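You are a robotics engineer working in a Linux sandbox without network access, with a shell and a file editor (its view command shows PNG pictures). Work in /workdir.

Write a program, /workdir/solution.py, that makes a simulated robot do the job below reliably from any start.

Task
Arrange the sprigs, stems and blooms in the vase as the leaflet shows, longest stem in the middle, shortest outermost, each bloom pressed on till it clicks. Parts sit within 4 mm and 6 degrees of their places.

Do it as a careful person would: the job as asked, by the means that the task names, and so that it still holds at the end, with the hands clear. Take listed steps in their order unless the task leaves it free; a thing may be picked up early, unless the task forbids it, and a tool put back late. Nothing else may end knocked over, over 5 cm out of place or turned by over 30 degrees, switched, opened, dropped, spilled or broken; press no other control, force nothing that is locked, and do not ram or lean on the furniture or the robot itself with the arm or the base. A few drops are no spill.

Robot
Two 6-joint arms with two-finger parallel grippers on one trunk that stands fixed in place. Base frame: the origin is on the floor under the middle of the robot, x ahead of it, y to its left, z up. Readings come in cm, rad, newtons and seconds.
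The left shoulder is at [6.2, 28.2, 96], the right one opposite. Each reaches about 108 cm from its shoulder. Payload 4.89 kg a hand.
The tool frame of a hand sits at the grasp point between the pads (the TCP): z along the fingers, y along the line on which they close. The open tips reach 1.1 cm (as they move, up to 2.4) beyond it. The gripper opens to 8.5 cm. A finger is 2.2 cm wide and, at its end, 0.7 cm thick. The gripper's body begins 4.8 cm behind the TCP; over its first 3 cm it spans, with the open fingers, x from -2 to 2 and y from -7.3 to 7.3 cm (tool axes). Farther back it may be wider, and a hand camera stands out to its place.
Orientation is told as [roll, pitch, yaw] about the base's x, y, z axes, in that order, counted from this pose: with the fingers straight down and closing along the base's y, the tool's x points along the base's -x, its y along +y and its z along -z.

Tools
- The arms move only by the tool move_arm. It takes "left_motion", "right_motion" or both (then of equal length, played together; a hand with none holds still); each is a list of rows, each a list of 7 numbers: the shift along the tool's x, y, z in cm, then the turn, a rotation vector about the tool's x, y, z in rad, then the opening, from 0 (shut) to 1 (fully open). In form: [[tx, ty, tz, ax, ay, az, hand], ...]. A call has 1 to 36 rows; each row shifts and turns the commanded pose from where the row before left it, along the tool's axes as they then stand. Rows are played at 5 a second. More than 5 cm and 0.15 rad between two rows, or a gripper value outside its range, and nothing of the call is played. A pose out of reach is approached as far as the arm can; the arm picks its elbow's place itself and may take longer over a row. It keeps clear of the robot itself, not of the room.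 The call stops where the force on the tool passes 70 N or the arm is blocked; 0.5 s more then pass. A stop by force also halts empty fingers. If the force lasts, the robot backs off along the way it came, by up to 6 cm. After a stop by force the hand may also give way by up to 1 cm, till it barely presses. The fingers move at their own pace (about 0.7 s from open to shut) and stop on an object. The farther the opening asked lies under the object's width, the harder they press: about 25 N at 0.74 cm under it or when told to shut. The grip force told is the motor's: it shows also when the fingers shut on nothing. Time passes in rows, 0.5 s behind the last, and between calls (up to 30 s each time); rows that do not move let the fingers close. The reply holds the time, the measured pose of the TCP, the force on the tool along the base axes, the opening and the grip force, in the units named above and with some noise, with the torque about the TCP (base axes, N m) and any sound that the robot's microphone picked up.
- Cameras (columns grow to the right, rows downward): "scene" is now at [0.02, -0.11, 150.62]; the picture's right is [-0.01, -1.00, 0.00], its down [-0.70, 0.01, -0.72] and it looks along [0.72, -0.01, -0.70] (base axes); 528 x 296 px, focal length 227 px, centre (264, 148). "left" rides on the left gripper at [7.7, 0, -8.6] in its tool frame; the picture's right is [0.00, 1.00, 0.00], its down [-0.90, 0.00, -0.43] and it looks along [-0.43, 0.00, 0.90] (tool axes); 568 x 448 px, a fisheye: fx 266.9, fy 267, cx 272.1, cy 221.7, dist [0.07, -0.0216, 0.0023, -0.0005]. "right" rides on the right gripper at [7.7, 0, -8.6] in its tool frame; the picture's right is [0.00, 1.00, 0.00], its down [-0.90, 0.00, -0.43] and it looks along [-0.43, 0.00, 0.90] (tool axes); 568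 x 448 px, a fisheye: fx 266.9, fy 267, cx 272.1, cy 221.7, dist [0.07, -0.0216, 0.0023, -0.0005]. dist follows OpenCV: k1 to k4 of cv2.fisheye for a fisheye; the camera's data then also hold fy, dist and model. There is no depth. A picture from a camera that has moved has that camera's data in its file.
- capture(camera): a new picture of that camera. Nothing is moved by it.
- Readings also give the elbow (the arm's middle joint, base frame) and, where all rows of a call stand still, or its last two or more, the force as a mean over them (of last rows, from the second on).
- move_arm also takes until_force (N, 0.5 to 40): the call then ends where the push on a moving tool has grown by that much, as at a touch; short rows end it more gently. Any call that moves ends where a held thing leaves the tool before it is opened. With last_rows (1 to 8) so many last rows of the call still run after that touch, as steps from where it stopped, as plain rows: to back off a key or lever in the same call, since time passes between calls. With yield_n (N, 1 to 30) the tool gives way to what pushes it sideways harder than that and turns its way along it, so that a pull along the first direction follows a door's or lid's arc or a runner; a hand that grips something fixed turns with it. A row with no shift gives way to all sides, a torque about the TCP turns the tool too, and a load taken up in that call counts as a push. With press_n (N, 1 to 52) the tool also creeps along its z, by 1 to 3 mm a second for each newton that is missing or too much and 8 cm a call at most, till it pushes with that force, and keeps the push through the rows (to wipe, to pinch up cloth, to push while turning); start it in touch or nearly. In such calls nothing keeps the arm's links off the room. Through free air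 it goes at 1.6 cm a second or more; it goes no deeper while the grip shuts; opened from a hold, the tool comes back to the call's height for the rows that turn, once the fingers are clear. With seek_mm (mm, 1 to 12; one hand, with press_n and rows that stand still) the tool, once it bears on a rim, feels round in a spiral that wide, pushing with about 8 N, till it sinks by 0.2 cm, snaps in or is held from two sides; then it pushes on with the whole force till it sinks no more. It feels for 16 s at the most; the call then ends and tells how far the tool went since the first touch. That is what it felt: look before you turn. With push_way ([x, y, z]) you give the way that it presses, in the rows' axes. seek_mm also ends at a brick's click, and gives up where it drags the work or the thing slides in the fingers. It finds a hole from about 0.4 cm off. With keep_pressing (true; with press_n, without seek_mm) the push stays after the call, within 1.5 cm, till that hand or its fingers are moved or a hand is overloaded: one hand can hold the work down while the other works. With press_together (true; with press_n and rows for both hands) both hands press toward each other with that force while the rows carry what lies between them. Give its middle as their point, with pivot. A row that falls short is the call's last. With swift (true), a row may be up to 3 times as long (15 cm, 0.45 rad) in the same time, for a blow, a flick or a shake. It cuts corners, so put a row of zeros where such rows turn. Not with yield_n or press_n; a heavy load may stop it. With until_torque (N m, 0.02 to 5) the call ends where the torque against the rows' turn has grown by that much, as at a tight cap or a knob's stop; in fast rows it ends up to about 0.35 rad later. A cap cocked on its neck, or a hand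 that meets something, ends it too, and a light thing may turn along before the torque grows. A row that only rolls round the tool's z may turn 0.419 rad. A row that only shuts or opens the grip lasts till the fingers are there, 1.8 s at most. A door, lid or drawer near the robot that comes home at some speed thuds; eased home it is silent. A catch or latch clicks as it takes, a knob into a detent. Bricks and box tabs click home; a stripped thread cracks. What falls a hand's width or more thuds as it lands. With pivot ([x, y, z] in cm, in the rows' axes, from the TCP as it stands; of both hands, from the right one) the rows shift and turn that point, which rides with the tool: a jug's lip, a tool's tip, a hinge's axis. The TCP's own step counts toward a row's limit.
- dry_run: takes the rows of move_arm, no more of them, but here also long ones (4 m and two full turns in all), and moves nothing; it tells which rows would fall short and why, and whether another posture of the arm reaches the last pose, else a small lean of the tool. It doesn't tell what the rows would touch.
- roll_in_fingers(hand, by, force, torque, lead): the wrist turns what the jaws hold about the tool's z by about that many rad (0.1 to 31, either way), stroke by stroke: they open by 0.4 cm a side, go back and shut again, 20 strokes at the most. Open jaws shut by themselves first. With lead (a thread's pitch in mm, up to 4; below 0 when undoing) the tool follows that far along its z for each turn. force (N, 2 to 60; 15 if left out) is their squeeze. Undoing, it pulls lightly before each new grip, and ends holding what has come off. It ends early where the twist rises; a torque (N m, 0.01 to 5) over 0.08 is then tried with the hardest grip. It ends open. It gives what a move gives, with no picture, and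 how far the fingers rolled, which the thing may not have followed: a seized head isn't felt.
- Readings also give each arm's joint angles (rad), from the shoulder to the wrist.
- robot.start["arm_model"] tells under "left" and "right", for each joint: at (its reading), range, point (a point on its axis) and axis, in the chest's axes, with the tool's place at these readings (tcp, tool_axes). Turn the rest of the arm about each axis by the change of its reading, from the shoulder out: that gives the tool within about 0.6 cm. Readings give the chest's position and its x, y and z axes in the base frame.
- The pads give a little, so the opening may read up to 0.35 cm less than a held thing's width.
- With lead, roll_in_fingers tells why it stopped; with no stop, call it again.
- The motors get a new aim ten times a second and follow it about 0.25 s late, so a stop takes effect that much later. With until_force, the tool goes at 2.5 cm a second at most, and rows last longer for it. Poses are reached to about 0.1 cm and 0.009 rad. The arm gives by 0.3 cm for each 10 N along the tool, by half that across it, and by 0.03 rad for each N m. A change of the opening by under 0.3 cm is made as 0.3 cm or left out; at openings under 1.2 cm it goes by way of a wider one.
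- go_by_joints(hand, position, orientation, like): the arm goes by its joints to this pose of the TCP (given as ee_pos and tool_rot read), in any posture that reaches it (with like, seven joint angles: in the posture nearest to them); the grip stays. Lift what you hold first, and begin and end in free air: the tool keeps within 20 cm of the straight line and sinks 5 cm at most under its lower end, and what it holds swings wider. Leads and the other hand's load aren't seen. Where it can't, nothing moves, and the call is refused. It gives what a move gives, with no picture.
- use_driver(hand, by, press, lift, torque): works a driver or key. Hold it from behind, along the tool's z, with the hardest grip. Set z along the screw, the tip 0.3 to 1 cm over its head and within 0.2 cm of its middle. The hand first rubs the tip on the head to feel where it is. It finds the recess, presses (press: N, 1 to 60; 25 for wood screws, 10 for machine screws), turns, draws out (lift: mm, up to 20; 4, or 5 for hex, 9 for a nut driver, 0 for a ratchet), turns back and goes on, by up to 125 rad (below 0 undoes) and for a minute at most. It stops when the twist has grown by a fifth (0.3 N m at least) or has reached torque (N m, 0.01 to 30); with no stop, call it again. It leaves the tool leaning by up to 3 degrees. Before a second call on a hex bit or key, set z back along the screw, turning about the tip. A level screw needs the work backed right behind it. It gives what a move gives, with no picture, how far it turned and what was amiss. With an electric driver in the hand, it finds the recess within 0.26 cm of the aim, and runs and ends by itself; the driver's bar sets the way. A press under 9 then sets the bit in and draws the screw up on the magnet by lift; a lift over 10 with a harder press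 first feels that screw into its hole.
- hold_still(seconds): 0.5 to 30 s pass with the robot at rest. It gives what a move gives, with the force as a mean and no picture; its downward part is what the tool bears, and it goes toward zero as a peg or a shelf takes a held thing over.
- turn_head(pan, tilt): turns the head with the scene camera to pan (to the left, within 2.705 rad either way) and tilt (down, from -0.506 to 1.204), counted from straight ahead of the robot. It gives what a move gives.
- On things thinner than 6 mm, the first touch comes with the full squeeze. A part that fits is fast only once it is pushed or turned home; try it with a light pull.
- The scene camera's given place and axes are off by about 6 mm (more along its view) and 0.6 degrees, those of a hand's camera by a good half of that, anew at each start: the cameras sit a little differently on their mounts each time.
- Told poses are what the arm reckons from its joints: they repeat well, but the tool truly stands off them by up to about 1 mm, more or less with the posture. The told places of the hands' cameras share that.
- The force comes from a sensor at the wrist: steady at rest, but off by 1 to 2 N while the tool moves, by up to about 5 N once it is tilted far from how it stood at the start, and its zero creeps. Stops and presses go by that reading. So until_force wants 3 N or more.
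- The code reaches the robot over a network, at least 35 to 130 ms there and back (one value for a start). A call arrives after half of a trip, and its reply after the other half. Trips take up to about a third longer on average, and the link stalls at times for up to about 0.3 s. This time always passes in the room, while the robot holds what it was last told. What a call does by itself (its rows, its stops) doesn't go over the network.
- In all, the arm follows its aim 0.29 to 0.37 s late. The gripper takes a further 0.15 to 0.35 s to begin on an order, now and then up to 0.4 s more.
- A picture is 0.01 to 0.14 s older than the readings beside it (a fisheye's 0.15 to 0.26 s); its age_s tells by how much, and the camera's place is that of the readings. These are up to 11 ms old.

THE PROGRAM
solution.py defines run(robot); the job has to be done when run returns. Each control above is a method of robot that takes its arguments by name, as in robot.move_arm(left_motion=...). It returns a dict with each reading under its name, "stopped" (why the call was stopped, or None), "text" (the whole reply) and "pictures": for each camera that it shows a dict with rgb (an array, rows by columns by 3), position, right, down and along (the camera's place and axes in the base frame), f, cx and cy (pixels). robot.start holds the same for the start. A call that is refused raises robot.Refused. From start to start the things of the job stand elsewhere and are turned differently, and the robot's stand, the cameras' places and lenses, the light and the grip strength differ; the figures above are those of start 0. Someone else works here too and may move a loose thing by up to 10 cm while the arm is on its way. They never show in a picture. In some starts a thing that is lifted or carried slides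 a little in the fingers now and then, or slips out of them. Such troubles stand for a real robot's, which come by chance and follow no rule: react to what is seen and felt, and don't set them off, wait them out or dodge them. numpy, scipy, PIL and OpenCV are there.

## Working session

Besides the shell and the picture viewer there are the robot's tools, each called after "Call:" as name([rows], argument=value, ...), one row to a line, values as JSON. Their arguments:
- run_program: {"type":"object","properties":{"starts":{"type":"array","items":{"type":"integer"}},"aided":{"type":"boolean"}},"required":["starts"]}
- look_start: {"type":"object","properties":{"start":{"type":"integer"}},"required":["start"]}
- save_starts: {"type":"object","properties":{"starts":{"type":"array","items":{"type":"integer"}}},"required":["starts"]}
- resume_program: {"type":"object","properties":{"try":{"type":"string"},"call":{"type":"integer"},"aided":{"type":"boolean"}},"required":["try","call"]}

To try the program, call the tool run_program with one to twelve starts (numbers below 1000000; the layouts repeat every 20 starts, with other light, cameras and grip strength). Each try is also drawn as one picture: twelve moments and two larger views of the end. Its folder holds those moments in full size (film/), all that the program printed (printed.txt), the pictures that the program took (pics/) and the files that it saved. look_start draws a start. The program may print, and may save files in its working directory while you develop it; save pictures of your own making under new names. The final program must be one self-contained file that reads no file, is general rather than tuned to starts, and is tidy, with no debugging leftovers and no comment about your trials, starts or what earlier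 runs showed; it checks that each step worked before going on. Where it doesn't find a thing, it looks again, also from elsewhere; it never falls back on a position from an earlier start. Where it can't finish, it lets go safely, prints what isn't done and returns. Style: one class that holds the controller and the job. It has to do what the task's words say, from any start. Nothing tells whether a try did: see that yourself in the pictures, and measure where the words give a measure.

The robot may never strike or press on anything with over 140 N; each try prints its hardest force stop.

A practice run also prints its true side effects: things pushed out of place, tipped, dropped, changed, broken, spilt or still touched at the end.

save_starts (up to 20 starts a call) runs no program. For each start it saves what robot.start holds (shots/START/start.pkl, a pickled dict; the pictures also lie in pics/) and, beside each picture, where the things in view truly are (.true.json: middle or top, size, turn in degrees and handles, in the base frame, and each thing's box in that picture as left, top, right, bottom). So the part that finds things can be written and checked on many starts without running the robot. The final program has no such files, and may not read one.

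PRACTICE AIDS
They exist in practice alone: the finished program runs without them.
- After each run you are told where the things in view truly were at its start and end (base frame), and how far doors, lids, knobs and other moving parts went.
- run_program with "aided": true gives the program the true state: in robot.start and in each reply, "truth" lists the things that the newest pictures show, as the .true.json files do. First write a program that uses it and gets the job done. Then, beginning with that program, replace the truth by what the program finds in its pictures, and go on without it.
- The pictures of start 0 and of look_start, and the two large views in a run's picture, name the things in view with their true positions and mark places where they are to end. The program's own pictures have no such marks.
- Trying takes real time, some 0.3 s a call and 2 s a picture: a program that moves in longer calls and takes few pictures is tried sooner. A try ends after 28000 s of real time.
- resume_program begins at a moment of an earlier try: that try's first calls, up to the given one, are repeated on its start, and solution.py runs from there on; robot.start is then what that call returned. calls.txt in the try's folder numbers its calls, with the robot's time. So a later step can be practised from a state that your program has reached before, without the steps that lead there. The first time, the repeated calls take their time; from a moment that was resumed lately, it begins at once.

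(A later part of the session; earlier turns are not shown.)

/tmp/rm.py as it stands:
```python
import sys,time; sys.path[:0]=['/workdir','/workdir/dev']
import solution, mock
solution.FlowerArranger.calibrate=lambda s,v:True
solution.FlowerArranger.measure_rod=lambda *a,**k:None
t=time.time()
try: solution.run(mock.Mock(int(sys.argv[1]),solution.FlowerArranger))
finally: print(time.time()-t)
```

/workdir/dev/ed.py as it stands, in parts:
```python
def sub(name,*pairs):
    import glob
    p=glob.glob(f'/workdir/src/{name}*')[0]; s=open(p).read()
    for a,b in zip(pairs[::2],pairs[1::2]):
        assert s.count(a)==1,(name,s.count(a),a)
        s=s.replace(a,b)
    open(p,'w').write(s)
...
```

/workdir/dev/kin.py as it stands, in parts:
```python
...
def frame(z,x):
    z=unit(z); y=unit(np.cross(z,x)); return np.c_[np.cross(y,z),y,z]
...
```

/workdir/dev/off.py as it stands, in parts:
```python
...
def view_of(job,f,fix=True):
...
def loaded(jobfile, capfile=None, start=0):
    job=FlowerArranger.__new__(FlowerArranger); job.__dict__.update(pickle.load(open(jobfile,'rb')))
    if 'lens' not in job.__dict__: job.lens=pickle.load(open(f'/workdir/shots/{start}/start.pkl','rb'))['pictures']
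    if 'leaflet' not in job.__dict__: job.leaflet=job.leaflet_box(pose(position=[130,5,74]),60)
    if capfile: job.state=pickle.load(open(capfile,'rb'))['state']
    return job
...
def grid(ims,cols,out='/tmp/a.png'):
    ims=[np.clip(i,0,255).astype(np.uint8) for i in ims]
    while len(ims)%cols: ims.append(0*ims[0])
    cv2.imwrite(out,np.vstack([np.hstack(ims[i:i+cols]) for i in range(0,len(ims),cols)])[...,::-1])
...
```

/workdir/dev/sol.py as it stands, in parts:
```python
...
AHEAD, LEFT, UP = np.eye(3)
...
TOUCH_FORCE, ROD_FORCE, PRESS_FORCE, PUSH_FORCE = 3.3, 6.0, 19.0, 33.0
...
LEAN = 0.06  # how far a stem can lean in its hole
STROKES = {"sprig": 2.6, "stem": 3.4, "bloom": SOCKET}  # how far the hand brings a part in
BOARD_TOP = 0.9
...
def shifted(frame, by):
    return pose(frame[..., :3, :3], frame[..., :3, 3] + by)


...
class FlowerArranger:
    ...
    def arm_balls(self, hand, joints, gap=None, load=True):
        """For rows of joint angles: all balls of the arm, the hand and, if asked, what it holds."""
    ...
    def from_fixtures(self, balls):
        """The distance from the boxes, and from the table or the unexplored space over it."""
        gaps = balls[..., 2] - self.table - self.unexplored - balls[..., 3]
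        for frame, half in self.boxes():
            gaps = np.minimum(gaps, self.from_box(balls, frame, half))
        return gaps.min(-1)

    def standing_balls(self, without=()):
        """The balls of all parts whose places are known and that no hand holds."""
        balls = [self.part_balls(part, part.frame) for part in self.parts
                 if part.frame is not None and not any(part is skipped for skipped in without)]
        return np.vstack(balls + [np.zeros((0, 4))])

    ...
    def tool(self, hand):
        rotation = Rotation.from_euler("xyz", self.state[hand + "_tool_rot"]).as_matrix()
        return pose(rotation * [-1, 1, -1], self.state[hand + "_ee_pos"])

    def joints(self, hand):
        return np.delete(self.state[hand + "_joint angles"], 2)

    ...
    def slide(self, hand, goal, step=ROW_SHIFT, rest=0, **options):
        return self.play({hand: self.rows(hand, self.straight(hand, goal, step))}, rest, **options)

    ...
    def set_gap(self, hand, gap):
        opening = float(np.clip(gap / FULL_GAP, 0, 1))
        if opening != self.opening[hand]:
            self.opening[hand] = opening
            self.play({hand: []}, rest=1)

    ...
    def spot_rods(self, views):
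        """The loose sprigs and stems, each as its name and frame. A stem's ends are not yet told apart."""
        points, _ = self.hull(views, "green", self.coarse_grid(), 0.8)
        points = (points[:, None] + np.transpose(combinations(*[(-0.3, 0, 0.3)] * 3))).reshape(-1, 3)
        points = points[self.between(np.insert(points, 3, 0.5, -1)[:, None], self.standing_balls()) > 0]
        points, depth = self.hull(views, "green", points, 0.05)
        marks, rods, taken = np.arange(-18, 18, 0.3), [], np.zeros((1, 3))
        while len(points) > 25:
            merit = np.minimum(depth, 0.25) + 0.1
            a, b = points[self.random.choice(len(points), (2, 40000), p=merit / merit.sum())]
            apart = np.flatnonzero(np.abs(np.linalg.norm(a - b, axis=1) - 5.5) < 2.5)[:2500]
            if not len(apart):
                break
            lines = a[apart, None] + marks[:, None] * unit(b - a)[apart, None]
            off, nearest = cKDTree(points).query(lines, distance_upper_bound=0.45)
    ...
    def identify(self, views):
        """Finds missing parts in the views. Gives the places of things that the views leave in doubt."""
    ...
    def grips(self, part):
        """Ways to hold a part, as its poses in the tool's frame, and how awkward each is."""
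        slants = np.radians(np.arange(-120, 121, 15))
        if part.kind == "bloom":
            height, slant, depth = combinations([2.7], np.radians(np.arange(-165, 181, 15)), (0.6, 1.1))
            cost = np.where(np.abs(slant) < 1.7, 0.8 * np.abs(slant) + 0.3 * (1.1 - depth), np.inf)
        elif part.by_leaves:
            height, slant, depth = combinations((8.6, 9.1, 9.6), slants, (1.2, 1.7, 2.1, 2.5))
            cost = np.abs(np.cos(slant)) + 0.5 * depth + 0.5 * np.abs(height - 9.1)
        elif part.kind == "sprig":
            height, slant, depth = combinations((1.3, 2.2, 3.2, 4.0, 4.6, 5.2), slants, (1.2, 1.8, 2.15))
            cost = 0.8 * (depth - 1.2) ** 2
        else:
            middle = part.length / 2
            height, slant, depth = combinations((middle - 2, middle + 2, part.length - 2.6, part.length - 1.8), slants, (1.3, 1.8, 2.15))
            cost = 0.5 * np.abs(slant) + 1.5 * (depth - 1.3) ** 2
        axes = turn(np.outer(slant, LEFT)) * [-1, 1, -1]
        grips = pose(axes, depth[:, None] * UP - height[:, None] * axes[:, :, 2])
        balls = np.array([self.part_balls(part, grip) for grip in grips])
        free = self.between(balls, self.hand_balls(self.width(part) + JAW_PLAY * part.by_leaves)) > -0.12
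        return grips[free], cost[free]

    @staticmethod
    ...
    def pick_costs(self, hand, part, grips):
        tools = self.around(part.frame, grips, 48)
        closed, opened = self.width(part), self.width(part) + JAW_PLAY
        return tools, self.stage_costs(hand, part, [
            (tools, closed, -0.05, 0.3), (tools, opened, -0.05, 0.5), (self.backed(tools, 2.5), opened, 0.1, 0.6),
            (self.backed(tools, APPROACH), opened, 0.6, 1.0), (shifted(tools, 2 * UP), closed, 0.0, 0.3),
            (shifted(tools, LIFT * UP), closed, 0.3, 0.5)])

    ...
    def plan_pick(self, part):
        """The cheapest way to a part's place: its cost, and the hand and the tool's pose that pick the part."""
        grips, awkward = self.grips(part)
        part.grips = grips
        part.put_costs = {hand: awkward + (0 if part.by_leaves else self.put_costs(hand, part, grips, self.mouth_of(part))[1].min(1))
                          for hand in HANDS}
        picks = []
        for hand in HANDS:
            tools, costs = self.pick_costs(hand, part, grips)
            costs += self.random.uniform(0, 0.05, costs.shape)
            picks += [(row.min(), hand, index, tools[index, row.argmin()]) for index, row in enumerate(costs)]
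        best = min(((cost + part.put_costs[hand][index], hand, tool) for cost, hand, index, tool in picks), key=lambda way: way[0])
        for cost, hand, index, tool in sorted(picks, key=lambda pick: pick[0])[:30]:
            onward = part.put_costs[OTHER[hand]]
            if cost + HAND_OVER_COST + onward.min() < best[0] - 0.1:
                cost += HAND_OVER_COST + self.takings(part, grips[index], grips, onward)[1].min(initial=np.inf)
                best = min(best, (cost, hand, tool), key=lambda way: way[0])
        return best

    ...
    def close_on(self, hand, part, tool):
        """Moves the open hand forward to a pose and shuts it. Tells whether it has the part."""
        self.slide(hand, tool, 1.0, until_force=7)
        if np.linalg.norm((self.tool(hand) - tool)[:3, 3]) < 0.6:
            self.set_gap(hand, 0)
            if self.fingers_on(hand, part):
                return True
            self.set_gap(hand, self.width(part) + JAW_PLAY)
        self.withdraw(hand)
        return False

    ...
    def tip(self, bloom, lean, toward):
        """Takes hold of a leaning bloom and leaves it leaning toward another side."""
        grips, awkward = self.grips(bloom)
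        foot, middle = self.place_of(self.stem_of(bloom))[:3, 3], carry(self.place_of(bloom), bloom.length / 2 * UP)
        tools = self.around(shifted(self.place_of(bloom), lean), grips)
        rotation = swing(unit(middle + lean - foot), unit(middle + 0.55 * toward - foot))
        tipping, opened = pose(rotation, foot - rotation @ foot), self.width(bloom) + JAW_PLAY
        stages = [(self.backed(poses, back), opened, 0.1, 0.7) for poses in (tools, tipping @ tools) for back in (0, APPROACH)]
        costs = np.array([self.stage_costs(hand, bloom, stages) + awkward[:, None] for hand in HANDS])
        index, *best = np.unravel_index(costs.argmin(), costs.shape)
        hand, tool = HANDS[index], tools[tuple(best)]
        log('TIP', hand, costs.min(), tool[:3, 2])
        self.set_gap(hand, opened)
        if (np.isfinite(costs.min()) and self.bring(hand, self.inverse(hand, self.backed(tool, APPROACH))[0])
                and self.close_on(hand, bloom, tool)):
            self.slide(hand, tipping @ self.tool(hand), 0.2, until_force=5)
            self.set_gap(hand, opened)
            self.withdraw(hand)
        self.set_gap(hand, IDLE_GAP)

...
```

```bash
cd /workdir && cat dev/ed.py dev/build.sh dev/dbg.py dev/t2.py dev/off.py dev/t4.py; ls; ls tries 2>/dev/null | tail -20
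```

```text
def sub(name,*pairs):
    import glob
    p=glob.glob(f'/workdir/src/{name}*')[0]; s=open(p).read()
    for a,b in zip(pairs[::2],pairs[1::2]):
        assert s.count(a)==1,(name,s.count(a),a)
        s=s.replace(a,b)
    open(p,'w').write(s)
def method(name,fn,new):
    """replace a whole method"""
    import glob,re
    p=glob.glob(f'/workdir/src/{name}*')[0]; s=open(p).read()
    m=re.search(r'(    @staticmethod\n)?    def '+fn+r'\(.*?\n\n(?=    (def |@|# ---))|(    @staticmethod\n)?    def '+fn+r'\(.*\Z',s,re.S); assert m,fn
    s=s[:m.start()]+(new.strip('\n')+'\n\n' if new.strip() else '')+s[m.end():]
    open(p,'w').write(s)
#!/bin/bash
# build.sh [extra files]: src + extras -> solution.py ; src alone -> dev/sol.py
cd /workdir; cat src/*.py > dev/sol.py; cat src/*.py "$@" > solution.py; python3 -m py_compile solution.py

# ======================= development wrapper
import pickle as _pk, time as _tm
np.set_printoptions(precision=2, suppress=True, linewidth=200)
def log(*a): print(*a, file=open('log.txt', 'a'))
class Tap:
    def __init__(s, robot):
        s.r = robot; s.start = robot.start; s.Refused = robot.Refused; s.n = 0; s.last = robot.start; s.job = None
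    def __getattr__(s, name):
        def call(**kw):
            r = getattr(s.r, name)(**kw); s.n += 1
            if name == 'capture':
                p = r['pictures'][kw['camera']]
                _pk.dump(dict(picture=p, hand=kw['camera'], state={k: v for k, v in s.last.items() if k not in ('pictures', 'text')}, truth=r.get('truth'),
                              fix=s.job and s.job.lens_fix, vase=s.job and s.job.vase), open(f'c{s.n:03d}.pkl', 'wb'))
                log(s.n, 'capture', kw['camera'])
            elif 'time' in r:
                s.last = r
                extra = [l for l in r['text'].split('\n') if not l.startswith(('left_', 'right_', 'chest', 'head', 'time', 'left j', 'right j', 'stopped'))]
                hs = [h for h in HANDS if h + '_motion' in kw] or HANDS
                log(s.n, name[:4], 't', r['time'], {k: (len(v) if 'motion' in k else v) for k, v in kw.items()},
                    *[f"| {h[0]} {np.round(r[h + '_ee_pos'], 2).tolist()} {np.round(r[h + '_tool_rot'], 3).tolist()} F{r[h + '_wrist_force']} gap {r[h + '_finger_gap']} {r[h + '_grip_force']}" for h in hs], r['stopped'] or '', extra or '')
            return r
        return call
def said(job):
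    return [l for l in job.state['text'].split('\n') if not l.startswith(('left_', 'right_', 'chest', 'head', 'time', 'left j', 'right j'))]
def tr(job, key, zmin=0):
    return [(t['name'], t['centre'], t['yaw'], t['tilt']) for t in (job.state.get('truth') or []) if key in t['name'] and t['centre'][2] > zmin]
def rpy(r, p=(0, 0, 0)):
    return pose(Rotation.from_euler('xyz', np.radians(r)).as_matrix() * [-1, 1, -1], np.array(p, float))
def save(job, name):
    _pk.dump({k: v for k, v in job.__dict__.items() if k not in ('robot', 'state', 'do_step')}, open(name, 'wb'))

def run(robot):
    t0 = _tm.time(); c0 = _tm.process_time()
    tap = Tap(robot); job = tap.job = FlowerArranger(tap)
    step = job.do_step
    def do_step(part):
        if not part.placed:
            log('STEP', part.name, part.hole, 'call', tap.n, 'cpu', round(_tm.process_time() - c0))
            save(job, f'job{tap.n:03d}.pkl')
        return step(part)
    job.do_step = do_step
    job.run()
    print('real', round(_tm.time() - t0), 'cpu', round(_tm.process_time() - c0), 'sim', job.state['time'], 'calls', tap.n)
import sys,pickle,glob,json,time,os
sys.path.insert(0,'/workdir/dev')
os.system('cat /workdir/src/*.py > /workdir/dev/sol.py')
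from sol import *
import sol; sol.log=lambda *a: None
np.set_printoptions(precision=2,suppress=True,linewidth=200)
def job_for(s):
    return FlowerArranger(SimpleNamespace(start=pickle.load(open(f'/workdir/shots/{s%20}/start.pkl','rb')),Refused=RuntimeError))
def view_of(job,f,fix=True):
    c=pickle.load(open(f,'rb'))
    job.state=c['state']
    if 'picture' in c:
        if fix and c['fix']: job.lens_fix=c['fix']
        v=job.make_view(c['hand'],c['picture'])
    else: v=job.make_view(c['hand'],c)
    v.state=c['state']; v.truth=c.get('truth'); v.vase=c.get('vase'); v.file=f
    return v
def loaded(jobfile, capfile=None, start=0):
    job=FlowerArranger.__new__(FlowerArranger); job.__dict__.update(pickle.load(open(jobfile,'rb')))
    if 'lens' not in job.__dict__: job.lens=pickle.load(open(f'/workdir/shots/{start}/start.pkl','rb'))['pictures']
    if 'leaflet' not in job.__dict__: job.leaflet=job.leaflet_box(pose(position=[130,5,74]),60)
    if capfile: job.state=pickle.load(open(capfile,'rb'))['state']
    return job
def dataset(d):
    import re
    d='/workdir/runs/'+d; job=loaded(d+'/job.pkl'); job.truth=pickle.load(open(d+'/truth.pkl','rb')); groups={}; key='calib'
    import mock
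    for t in mock.truth_of(int(d.split('start')[-1])):
        if not any(u['name']==t['name'] and np.linalg.norm(np.subtract(u['centre'],t['centre']))<1 for u in job.truth): job.truth.append(t)
    for l in open(d+'/log.txt'):
        w=l.split()
        if w[0]=='SURVEY': key='survey'
        elif w[0]=='LEAFLET': key='leaflet'
        elif w[0]=='CLOSE': key=(w[1]+' '+w[2],tuple(json.loads(l[l.index('['):l.index(']')+1])))
        elif w[1]=='capture':
            v=view_of(job,f'{d}/c{int(w[0]):03d}.pkl',fix=False); groups.setdefault(key,[]).append(v)
    return job,groups
SETS=sorted(os.path.basename(d) for d in glob.glob('/workdir/runs/01[56]_*'))
def grid(ims,cols,out='/tmp/a.png'):
    ims=[np.clip(i,0,255).astype(np.uint8) for i in ims]
    while len(ims)%cols: ims.append(0*ims[0])
    cv2.imwrite(out,np.vstack([np.hstack(ims[i:i+cols]) for i in range(0,len(ims),cols)])[...,::-1])
def true_frame(t):
    c=np.array(t['centre'],float); R=turn(np.radians(t['yaw'])*UP); n=t['name']
    L=LENGTHS['sprig' if 'sprig' in n else 'bloom' if 'bloom' in n else n.split()[0]]
    return c,L,t['tilt']

def restore(tap, name):
    job = tap.job = FlowerArranger.__new__(FlowerArranger)
    job.__dict__.update(_pk.load(open(name, 'rb'))); job.robot, job.state = tap, tap.start
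    for p in job.parts: p.__dict__.setdefault('upright', False)
    for h in HANDS: job.opening[h] = 0.0 if job.state[h + '_grip_force'] > 10 else job.gap(h) / FULL_GAP
    return job
def run(robot):
    t0 = _tm.time(); tap = Tap(robot); job = restore(tap, '/workdir/runs/018_start22/job044.pkl')
    stem, bloom = job.parts[11], job.parts[12]
    job.vase[:2, 3] += np.array([79.82, 9.79]) - job.place_of(stem)[:2, 3]
    stem.placed, stem.frame, bloom.placed, bloom.frame = True, job.place_of(stem), True, job.place_of(bloom)
    hand = 'left'
    def note(*a):
        job.state = tap.hold_still(seconds=.5)
        T = [(t['name'][:5], np.array(t['centre']) - [*job.place_of(bloom)[:2, 3], 0], t['tilt']) for t in job.state['truth'] if t['centre'][2] > 82 and ('bloom' in t['name'] or 'stem' in t['name'])]
        log('X', *a, *[f'{n} {c} t{t}' for n, c, t in T])
    job.withdraw(hand); job.set_gap(hand, IDLE_GAP); note('start')
    for k in range(2):
        if not job.clicked: job.push_home(hand, bloom); note('pushed', job.clicked)
    def lean(): return np.r_[np.array([t['centre'] for t in job.state['truth'] if 'orange' in t['name']][0])[:2] - job.place_of(bloom)[:2, 3], 0]
    for k, extra in enumerate((0, .15, .3, .15, .3, 0)):
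        if np.linalg.norm(lean()) < .33:
            a = job.random.uniform(0, 6.3)
            job.tip(bloom, lean(), np.array([np.cos(a), np.sin(a), 0])); note('tipped', np.cos(a), np.sin(a))
        hand, tool, way = job.plan_nudge(bloom, lean())
        job.set_gap(hand, NUDGE_GAP); start = shifted(tool, -NUDGE_RUN * way)
        job.bring(hand, job.inverse(hand, start)[0]); job.settle(hand, shifted(tool, -1.1 * way))
        for at in (-.4, -.2, extra):
            job.slide(hand, shifted(tool, at * way), 0.06, rest=1, until_force=5)
            off = (job.tool(hand) - tool)[:3, 3]; side = np.cross(UP, way)
            log('X   at', round(off @ way, 2), round(off @ side, 2), round(off[2], 2), 'gap', job.gap(hand), 'bloom', round(lean() @ way, 2), round(lean() @ side, 2), job.state['stopped'])
        job.slide(hand, shifted(start, -way), 0.3); note('after')
    print('real', round(_tm.time() - t0), 'sim', job.state['time'])
__pycache__
dev
pics
runs
shots
solution.py
src
start0
```

```bash
cd /workdir && cat dev/rm.py dev/lg.sh dev/ev.sh dev/tw.py; nproc; free -g
```

```text
# rm.py SETNUM... : whole job on the kinematic mock, parts as detected in the survey set
import sys; sys.path.insert(0,'/workdir/dev')
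from off import *
import sol, mock
V='v' in sys.argv
sol.log=lambda *a: print(*a) if V or a[0] in('PLAN','HOVER') and 'q' not in sys.argv else None
for d in SETS:
    if d[-2:] not in sys.argv[1:]: continue
    n=int(d[-2:]); old,g=dataset(d); vs=g['calib']+g['survey']
    m=mock.Mock(n,FlowerArranger); job=FlowerArranger(m)
    job.vase,job.table,job.lens_fix=old.vase,old.table,old.lens_fix
    f=f'/tmp/p_{d}.pkl'
    if not os.path.exists(f):
        job.spot_boards(vs); job.spot_leaflet(vs); job.identify(vs+sum([v for k,v in g.items() if isinstance(k,tuple)],[]))
        pickle.dump((job.boards,job.leaflet,[p.frame for p in job.parts]),open(f,'wb'))
    job.boards,job.leaflet,fr=pickle.load(open(f,'rb')); job.unexplored=0
    for p,F in zip(job.parts,fr): p.frame=F
    job.measure=lambda v,p,F:F if len(v)>1 else None
    job.measure_bloom=lambda v,c,F,**k:F
    job.align_rod=lambda v,F,*a:F if len(v)>1 else None; sol.tr=lambda *a:''; job.stand_up=lambda *a:None
    job.refine_vase=lambda *a:True
    job.agreement=lambda *a:1.0
    job.fingers_on=lambda *a:True
    job.search=lambda *a:print('SEARCH')
    job.make_view=lambda hand,pic:SimpleNamespace(frame=job.tool(hand)@job.mount[hand])
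    mv=m.move_arm
    def move(**kw):
        r=mv(**kw)
        for h in HANDS:
            if h+'_motion' in kw:
                if job.held[h] and job.opening[h]==0: r[h+'_finger_gap']=job.width(job.held[h])
                if kw.get('until_force')==TOUCH_FORCE and job.held[h].kind=='bloom': r['stopped']='x'
        if kw.get('until_force')==PRESS_FORCE: r['text']='heard: snap'
        return r
    m.move_arm=move
    for name in ('route','hand_over','aim','aim_apart','enter','meeting_place','lay_down'):
        def wrap(f=getattr(job,name),name=name):
            def w(*a,**k):
                t=time.time(); r=f(*a,**k); job.cnt[name]=job.cnt.get(name,0)+1
                if r is None or r is False: job.cnt[name+'_FAIL']=job.cnt.get(name+'_FAIL',0)+1
                return r
            return w
        setattr(job,name,wrap())
    print('=====',d,'vase',job.vase[:2,3],round(np.degrees(np.arctan2(job.vase[1,0],job.vase[0,0]))))
    for h in HANDS: job.set_gap(h,IDLE_GAP)
    for p in job.parts:
        job.cnt={}; t0=time.time(); s0=job.state['time']
        if p.frame is None and not any(o.frame is not None and o.name==p.name for o in job.loose()):
            p.placed,p.frame=True,job.place_of(p); print(p.name,'not detected'); continue
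        ok=job.do_step(p)
        print(f"{p.name:7}",ok,'cpu',round(time.time()-t0),'sim',round(job.state['time']-s0),job.cnt,flush=True)
        if not ok:
            for h in HANDS: job.held[h]=None
            p.placed,p.frame,p.in_hand=True,job.place_of(p),None
#!/bin/bash
# lg.sh rundir fromcall tocall : compact log
awk -v a=$2 -v b=$3 '/^[0-9]+ (move|capture|hold)/{n=$1} n>=a && n<=b' runs/$1/log.txt | grep -vE "^rod|^    (True|False)|^ +[0-9.]+ +[0-9.]+ |edges|^ [0-9]\.[0-9 ]" | sed "s/array//g; s/np.float64//g; s/_motion//g; s/'//g; s/  */ /g; s/the force on the tool changed by as much as was asked.*nearly/FORCE/; s/stopped in row \([0-9]*\) ([a-z]* hand): the force on the tool changed.*\(heard: [a-z]*\)/STOP\1 \2/; s/stopped in row \([0-9]*\) ([a-z]* hand): the force on the tool changed.*/STOP\1/" | cut -c1-${4:-190}
#!/bin/bash
# ev.sh run [fromcall tocall] : event lines with call numbers
awk -v a=${2:-0} -v b=${3:-99999} '/^[0-9]+ (move|capture|hold)/{n=$1; next} n>=a && n<=b && /STEP|PLAN|HOVER|AIM|FINISH|INSPECT|LOST|moved|hand-over|APART|LAY|LEAN|NUDGE|TIP|ENTER|found/{print n, $0}' runs/$1/log.txt | sed -E "s/array//g; s/np.float64//g; s/'//g; s/  */ /g; s/([0-9]\.[0-9][0-9])[0-9]+/\1/g; s/[][()]//g; s/  */ /g" | cut -c1-${4:-150}
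# tw.py run name... : truth of parts over the captures, relative to the nearest hole
import sys,glob,pickle,numpy as np
H=np.array([[x,1.8] for x in(-8,-4,0,4,8)]+[[x,-2.2] for x in(-6,0,6)])
d='/workdir/runs/'+sys.argv[1]; vase=None; L={}
for f in sorted(glob.glob(d+'/c[0-9]*.pkl'),key=lambda f:int(f.split('/c')[-1][:-4])):
    T=pickle.load(open(f,'rb'))['truth'] or []
    vase=next((t for t in T if 'vase' in t['name']),vase)
    if vase is None: continue
    a=np.radians(vase['yaw']); R=np.array([[np.cos(a),-np.sin(a)],[np.sin(a),np.cos(a)]])
    for t in T:
        if 'bloom' in t['name'] and 'board' not in t['name'] and t['centre'][2]>85:
            p=(np.array(t['centre'][:2])-vase['centre'][:2])@R; h=np.linalg.norm(H-p,axis=1).argmin(); off=p-H[h]
            if np.linalg.norm(off)<1.5 and abs(t['centre'][2]-[88.9,91.9,94.9,91.9,88.9,0,0,0][h])<.5:
                l=L.setdefault(t['name'][:4],[]); n=f.split('/c')[-1][:-4]
                if not l or np.linalg.norm(off-l[-1][1])>.17: l.append([n,off,t['tilt'],n])
                else: l[-1][3]=n
for k,l in L.items(): print(k,*[f"| {a}-{e} {b[0]:.1f},{b[1]:.1f} t{c}" for a,b,c,e in l])
2
               total        used        free      shared  buff/cache   available
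Mem:               3           0           3           0           0           3
Swap:              0           0           0
```

```bash
cd /workdir && cat > /tmp/e1.py <<'EOF'
import sys; sys.path.insert(0,'/workdir/dev')
from ed import *
sub('00','"stem": 3.4,','"stem": 2.4,')
sub('70','''        """Ways to hold a part, as its poses in the tool's frame, and how awkward each is."""
''','''        """Ways to hold a part, as its poses in the tool's frame, how awkward each is and how insecure."""
''',
'''slants, (1.2, 1.8, 2.15))
            cost = 0.8 * (depth - 1.2) ** 2
''','''slants, (1.2, 1.8, 2.1))
            cost = 0 * depth
''',
'''            cost = 0.5 * np.abs(slant) + 1.5 * (depth - 1.3) ** 2
''','''            cost = 0.5 * np.abs(slant)
''',
'''        return grips[free], cost[free]
''','''        insecure = np.interp(depth, (1.3, 1.8, 2.1), (0, 0.4, 3)) * (not part.by_leaves)
        return grips[free], cost[free], insecure[free]
''',
'''            (tools, closed, -0.05, 0.3), (tools, opened, -0.05, 0.5),''','''            (tools, closed, -0.12, 0.3), (tools, opened, -0.18, 0.5),''',
'''        grips, awkward = self.grips(part)
        part.grips = grips
        part.put_costs = {hand: awkward + (0 if''','''        grips, awkward, insecure = self.grips(part)
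        part.grips = grips
        part.put_costs = {hand: awkward + insecure + (0 if''',
'''            costs += self.random.uniform(0, 0.05, costs.shape)
''','''            costs += insecure[:, None] + self.random.uniform(0, 0.05, costs.shape)
''')
sub('80','grips, awkward = self.grips(bloom)','grips, awkward, _ = self.grips(bloom)',
'''        if np.linalg.norm((self.tool(hand) - tool)[:3, 3]) < 0.6:
            self.set_gap(hand, 0)
''','''        if np.linalg.norm((self.tool(hand) - tool)[:3, 3]) < 0.6:
            if self.from_fixtures(self.arm_balls(hand, self.joints(hand), load=False))[0] < 0.25:
                self.slide(hand, shifted(self.tool(hand), -0.5 * UP), 0.06, until_force=TOUCH_FORCE)
            self.set_gap(hand, 0)
''',
'''"""Moves the open hand forward to a pose and shuts it. Tells whether it has the part."""''',
'''"""Moves the open hand to a pose, or down to what lies just under it, and shuts it. Tells if it has the part."""''')
EOF
python3 /tmp/e1.py; dev/ev.sh 021_start34 | grep -v ENTER | tail -42; dev/ev.sh 021_start24 | grep -v ENTER | tail -24
```

```text
234 AIM 2 expected 0. 0.01 1. 72.14 7.24 82.03 seen 0.02 0.01 1. 71.98 7.14 82.11
243 FINISH short False 1.0
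243 STEP pink 0 call 243 cpu 113
243 PLAN pink 82.99 -23.39 74.81 0. 0. 1. 1.06 right 82.45 -23.46 78.47 0.5 0.07 -0.87
249 HOVER right 0.35
254 AIM 2 expected -0. 0. 1. 86.17 14.86 89.38 seen 0.08 -0.04 1. 86.08 14.81 89.4 
264 FINISH pink True 1.0
268 LEAN pink -0.18 0.2 -0. pink bloom, 86.2, 15.2, 88.9, -159.0, 2 86.26 14.9 
268 STEP red 4 call 268 cpu 117
268 PLAN red 73.44 -19.62 74.82 0. 0. 1. 0.29 right 73.44 -19.62 78.62 0. 0. -1.
274 HOVER right 0.18
279 AIM 2 expected -0. 0. 1. 72.37 7.18 89.19 seen 0. 0.01 1. 72.37 7.13 89.26
283 AIM 4 expected 0. 0.01 1. 72.38 7.09 89.26 seen -0. -0.01 1. 72.41 7.1 89.3 
309 FINISH red True 1.0
313 LEAN red 0.05 0.23 -0. red bloom, 72.4, 7.4, 88.9, -180.0, 1 72.27 7.13
313 STEP medium 1 call 313 cpu 125
313 PLAN medium 82.07 32.54 76.53 0.99 -0.15 -0. 3.14 left 87.16 31.76 78.68 -0. 0. -1.
319 HOVER left inf
325 hand-over 0.5 -0.45 0.74 73.32 -14.1 86.48 None
325 LOST medium 0.0
347 found medium 84.66 50. 76.38 0.99 -0.15 -0.01 84.65, 50.01, 76.36, 0.99, -0.15, -0. , 1.0
347 PLAN medium 84.78 50.27 76.41 0.99 -0.15 0. inf left 89.4 50.72 76.43 0.37 -0.93 0. 
347 PLAN medium 84.65 50.01 76.36 0.99 -0.15 -0. inf left 89.27 50.46 76.35 0.37 -0.93 -0. 
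347 PLAN medium 84.78 50.27 76.41 0.99 -0.15 0. inf left 89.4 50.72 76.43 0.37 -0.93 0. 
347 PLAN medium 84.65 50.01 76.36 0.99 -0.15 -0. inf left 89.27 50.46 76.35 0.37 -0.93 -0. 
347 PLAN medium 84.78 50.27 76.41 0.99 -0.15 0. inf left 89.4 50.72 76.43 0.37 -0.93 0. 
347 PLAN medium 84.65 50.01 76.36 0.99 -0.15 -0. inf left 89.27 50.46 76.35 0.37 -0.93 -0. 
347 PLAN medium 84.78 50.27 76.41 0.99 -0.15 0. inf left 89.4 50.72 76.43 0.37 -0.93 0. 
347 PLAN medium 84.65 50.01 76.36 0.99 -0.15 -0. inf left 89.27 50.46 76.35 0.37 -0.93 -0. 
347 PLAN medium 84.78 50.27 76.41 0.99 -0.15 0. inf left 89.4 50.72 76.43 0.37 -0.93 0. 
347 PLAN medium 84.65 50.01 76.36 0.99 -0.15 -0. inf left 89.27 50.46 76.35 0.37 -0.93 -0. 
347 PLAN medium 84.78 50.27 76.41 0.99 -0.15 0. inf left 89.4 50.72 76.43 0.37 -0.93 0. 
347 PLAN medium 84.65 50.01 76.36 0.99 -0.15 -0. inf left 89.27 50.46 76.35 0.37 -0.93 -0. 
347 PLAN medium 84.78 50.27 76.41 0.99 -0.15 0. inf left 89.4 50.72 76.43 0.37 -0.93 0. 
347 PLAN medium 84.65 50.01 76.36 0.99 -0.15 -0. inf left 89.27 50.46 76.35 0.37 -0.93 -0. 
356 INSPECT sprig 1.0
356 INSPECT sprig 1.0
356 INSPECT sprig 1.0
356 INSPECT short 1.0
356 INSPECT short 1.0
356 INSPECT pink 1.0
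356 INSPECT red 1.0
62 PLAN sprig 89.92 -18.36 74.94 -0.03 -0.05 1. 1.20 left 88.74 -17.9 80.81 0.58 -0.39 -0.71
68 HOVER left 0.56
73 AIM 2 expected -0. 0. 1. 73.43 -2.44 81.99 seen 0.01 0. 1. 73.47 -2.36 82.15
82 FINISH sprig False 1.0
82 STEP sprig 7 call 82 cpu 36
82 PLAN sprig 93.33 -4.93 74.39 0.17 0.98 0.1 7.25 right 93.57 -3.52 76.62 0.06 0.35 -0.94
88 LOST sprig 0.0
96 found sprig 93.74 -2.17 74.84 0.18 0.98 -0.03 93.7 , -2.16, 74.91, 0.21, 0.97, -0.07, 0.80
96 PLAN sprig 93.7 -2.16 74.91 0.21 0.97 -0.07 inf left 92.83 -1.25 74.86 0.95 0.3 -0.03
96 PLAN sprig 93.7 -2.16 74.91 0.21 0.97 -0.07 inf left 94.37 5.86 74.34 0.95 0.3 -0.03
96 PLAN sprig 93.7 -2.16 74.91 0.21 0.97 -0.07 inf left 92.83 -1.25 74.86 0.95 0.3 -0.03
96 PLAN sprig 93.7 -2.16 74.91 0.21 0.97 -0.07 inf left 94.37 5.86 74.34 0.95 0.3 -0.03
96 PLAN sprig 93.7 -2.16 74.91 0.21 0.97 -0.07 inf left 92.83 -1.25 74.86 0.95 0.3 -0.03
96 PLAN sprig 93.7 -2.16 74.91 0.21 0.97 -0.07 inf left 94.37 5.86 74.34 0.95 0.3 -0.03
96 PLAN sprig 93.7 -2.16 74.91 0.21 0.97 -0.07 inf left 92.83 -1.25 74.86 0.95 0.3 -0.03
96 PLAN sprig 93.7 -2.16 74.91 0.21 0.97 -0.07 inf left 94.37 5.86 74.34 0.95 0.3 -0.03
96 PLAN sprig 93.7 -2.16 74.91 0.21 0.97 -0.07 inf left 92.83 -1.25 74.86 0.95 0.3 -0.03
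96 PLAN sprig 93.7 -2.16 74.91 0.21 0.97 -0.07 inf left 94.37 5.86 74.34 0.95 0.3 -0.03
96 PLAN sprig 93.7 -2.16 74.91 0.21 0.97 -0.07 inf left 92.83 -1.25 74.86 0.95 0.3 -0.03
96 PLAN sprig 93.7 -2.16 74.91 0.21 0.97 -0.07 inf left 94.37 5.86 74.34 0.95 0.3 -0.03
96 PLAN sprig 93.7 -2.16 74.91 0.21 0.97 -0.07 inf left 92.83 -1.25 74.86 0.95 0.3 -0.03
96 PLAN sprig 93.7 -2.16 74.91 0.21 0.97 -0.07 inf left 94.37 5.86 74.34 0.95 0.3 -0.03
106 INSPECT sprig 1.0
106 INSPECT sprig 1.0
```

```bash
cd /workdir && cat > /tmp/e2.py <<'EOF'
import sys; sys.path.insert(0,'/workdir/dev')
from ed import *
sub('55','marks, rods, taken = np.arange(-18, 18, 0.3), [], np.zeros((1, 3))','marks, rods, taken = np.arange(-18, 18, 0.3), [], np.vstack([np.zeros(3), self.standing_balls()[:, :3]])')
EOF
python3 /tmp/e2.py
cat > /tmp/a1.py <<'EOF'
import sys; sys.path.insert(0,'/workdir/dev')
from off import *
import sol
d='/workdir/runs/021_start34'
job=loaded(d+'/job313.pkl')
fs=[f for f in sorted(glob.glob(d+'/c*.pkl')) if 325<int(f[-7:-4])<=347]
vs=[view_of(job,f) for f in fs]
print([(f[-7:-4],v.hand,v.frame[:3,3]) for f,v in zip(fs,vs)])
for v in vs: print([(t['name'],t['centre'],t['yaw'],t['tilt']) for t in v.truth if 'medium' in t['name']])
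p=job.parts[7]; print(p.name,p.frame[:3,3], job.parts[8].frame[:3,3]); 
k=7 if p.frame[1,3]<40 else 8
job.parts[k].frame=None
sol.log=lambda *a: print(*a)
print(job.identify(vs))
grid([v.rgb for v in vs],3)
EOF
python3 /tmp/a1.py
```

```text
[('330', 'right', array([ 63.42, -13.86, 102.79])), ('332', 'right', array([ 76.87, -33.46, 106.31])), ('334', 'right', array([ 80.53,  -3.86, 102.71])), ('337', 'left', array([68.51, 29.66, 98.36])), ('339', 'left', array([ 62.91,   8.41, 106.31])), ('341', 'left', array([ 83.1 ,  13.56, 106.16])), ('343', 'left', array([ 94.94,  38.59, 106.05])), ('345', 'left', array([85.13, 58.97, 98.43])), ('347', 'left', array([71.16, 45.03, 98.45]))]
[('medium flower stem', [92.0, 49.1, 76.4], -99.0, 90), ('medium flower stem', [86.3, -26.7, 75.2], -147.0, 90)]
[('medium flower stem', [92.0, 49.1, 76.4], -99.0, 90), ('medium flower stem', [86.3, -26.7, 75.2], -147.0, 90)]
[('medium flower stem', [92.0, 49.1, 76.4], -99.0, 90), ('medium flower stem', [86.3, -26.7, 75.2], -147.0, 90)]
[('medium flower stem', [86.3, -26.7, 75.2], -147.0, 90)]
[('medium flower stem', [92.0, 49.1, 76.4], -99.0, 90), ('medium flower stem', [86.3, -26.7, 75.2], -147.0, 90)]
[('medium flower stem', [92.0, 49.1, 76.4], -99.0, 90), ('medium flower stem', [86.3, -26.7, 75.2], -147.0, 90)]
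[('medium flower stem', [92.0, 49.1, 76.4], -99.0, 90), ('medium flower stem', [86.3, -26.7, 75.2], -147.0, 90)]
[('medium flower stem', [92.0, 49.1, 76.4], -99.0, 90), ('medium flower stem', [86.3, -26.7, 75.2], -147.0, 90)]
[('medium flower stem', [92.0, 49.1, 76.4], -99.0, 90), ('medium flower stem', [86.3, -26.7, 75.2], -147.0, 90)]
medium [82.07 32.54 76.53] [84.78 50.27 76.41]
    False [-5.5  5.8] [0.11 0.14 0.14 0.16 0.16 0.15 0.16 0.14 0.18 0.17 0.15 0.17 0.16 0.13 0.13 0.14 0.12 0.17 0.17 0.14 0.14 0.14 0.12]
rod [ 88.93 -30.92  75.03] [ 82.25 -20.59  75.03] 12.6 short 1
    False [-3.2 12.9] [0.08 0.18 0.19 0.2  0.19 0.2  0.2  0.2  0.19 0.23 0.23 0.23 0.2  0.18 0.19 0.18 0.19 0.17 0.17 0.19 0.21 0.21 0.14 0.12 0.13 0.14 0.12 0.12 0.11 0.12 0.12 0.1  0.12]
rod [98.36 39.09 75.63] [91.22 40.06 75.63] 7.5 long 1
    False [-13.1   3.1] [0.08 0.14 0.14 0.14 0.16 0.17 0.18 0.   0.   0.2  0.21 0.19 0.19 0.17 0.17 0.16 0.16 0.16 0.15 0.18 0.18 0.18 0.19 0.12 0.   0.17 0.15 0.13 0.13 0.14 0.13 0.12 0.14]
rod [87.87 40.52 75.63] [82.26 41.54 75.63] 6.0 long 1
    False [-6.8  6.4] [0.14 0.2  0.2  0.19 0.23 0.23 0.22 0.21 0.23 0.2  0.18 0.19 0.18 0.19 0.17 0.19 0.18 0.18 0.21 0.21 0.23 0.22 0.   0.21 0.19 0.19 0.19]
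rod [88.5  49.37 75.63] [94.46 48.63 75.63] 6.3 medium 1
[]
```

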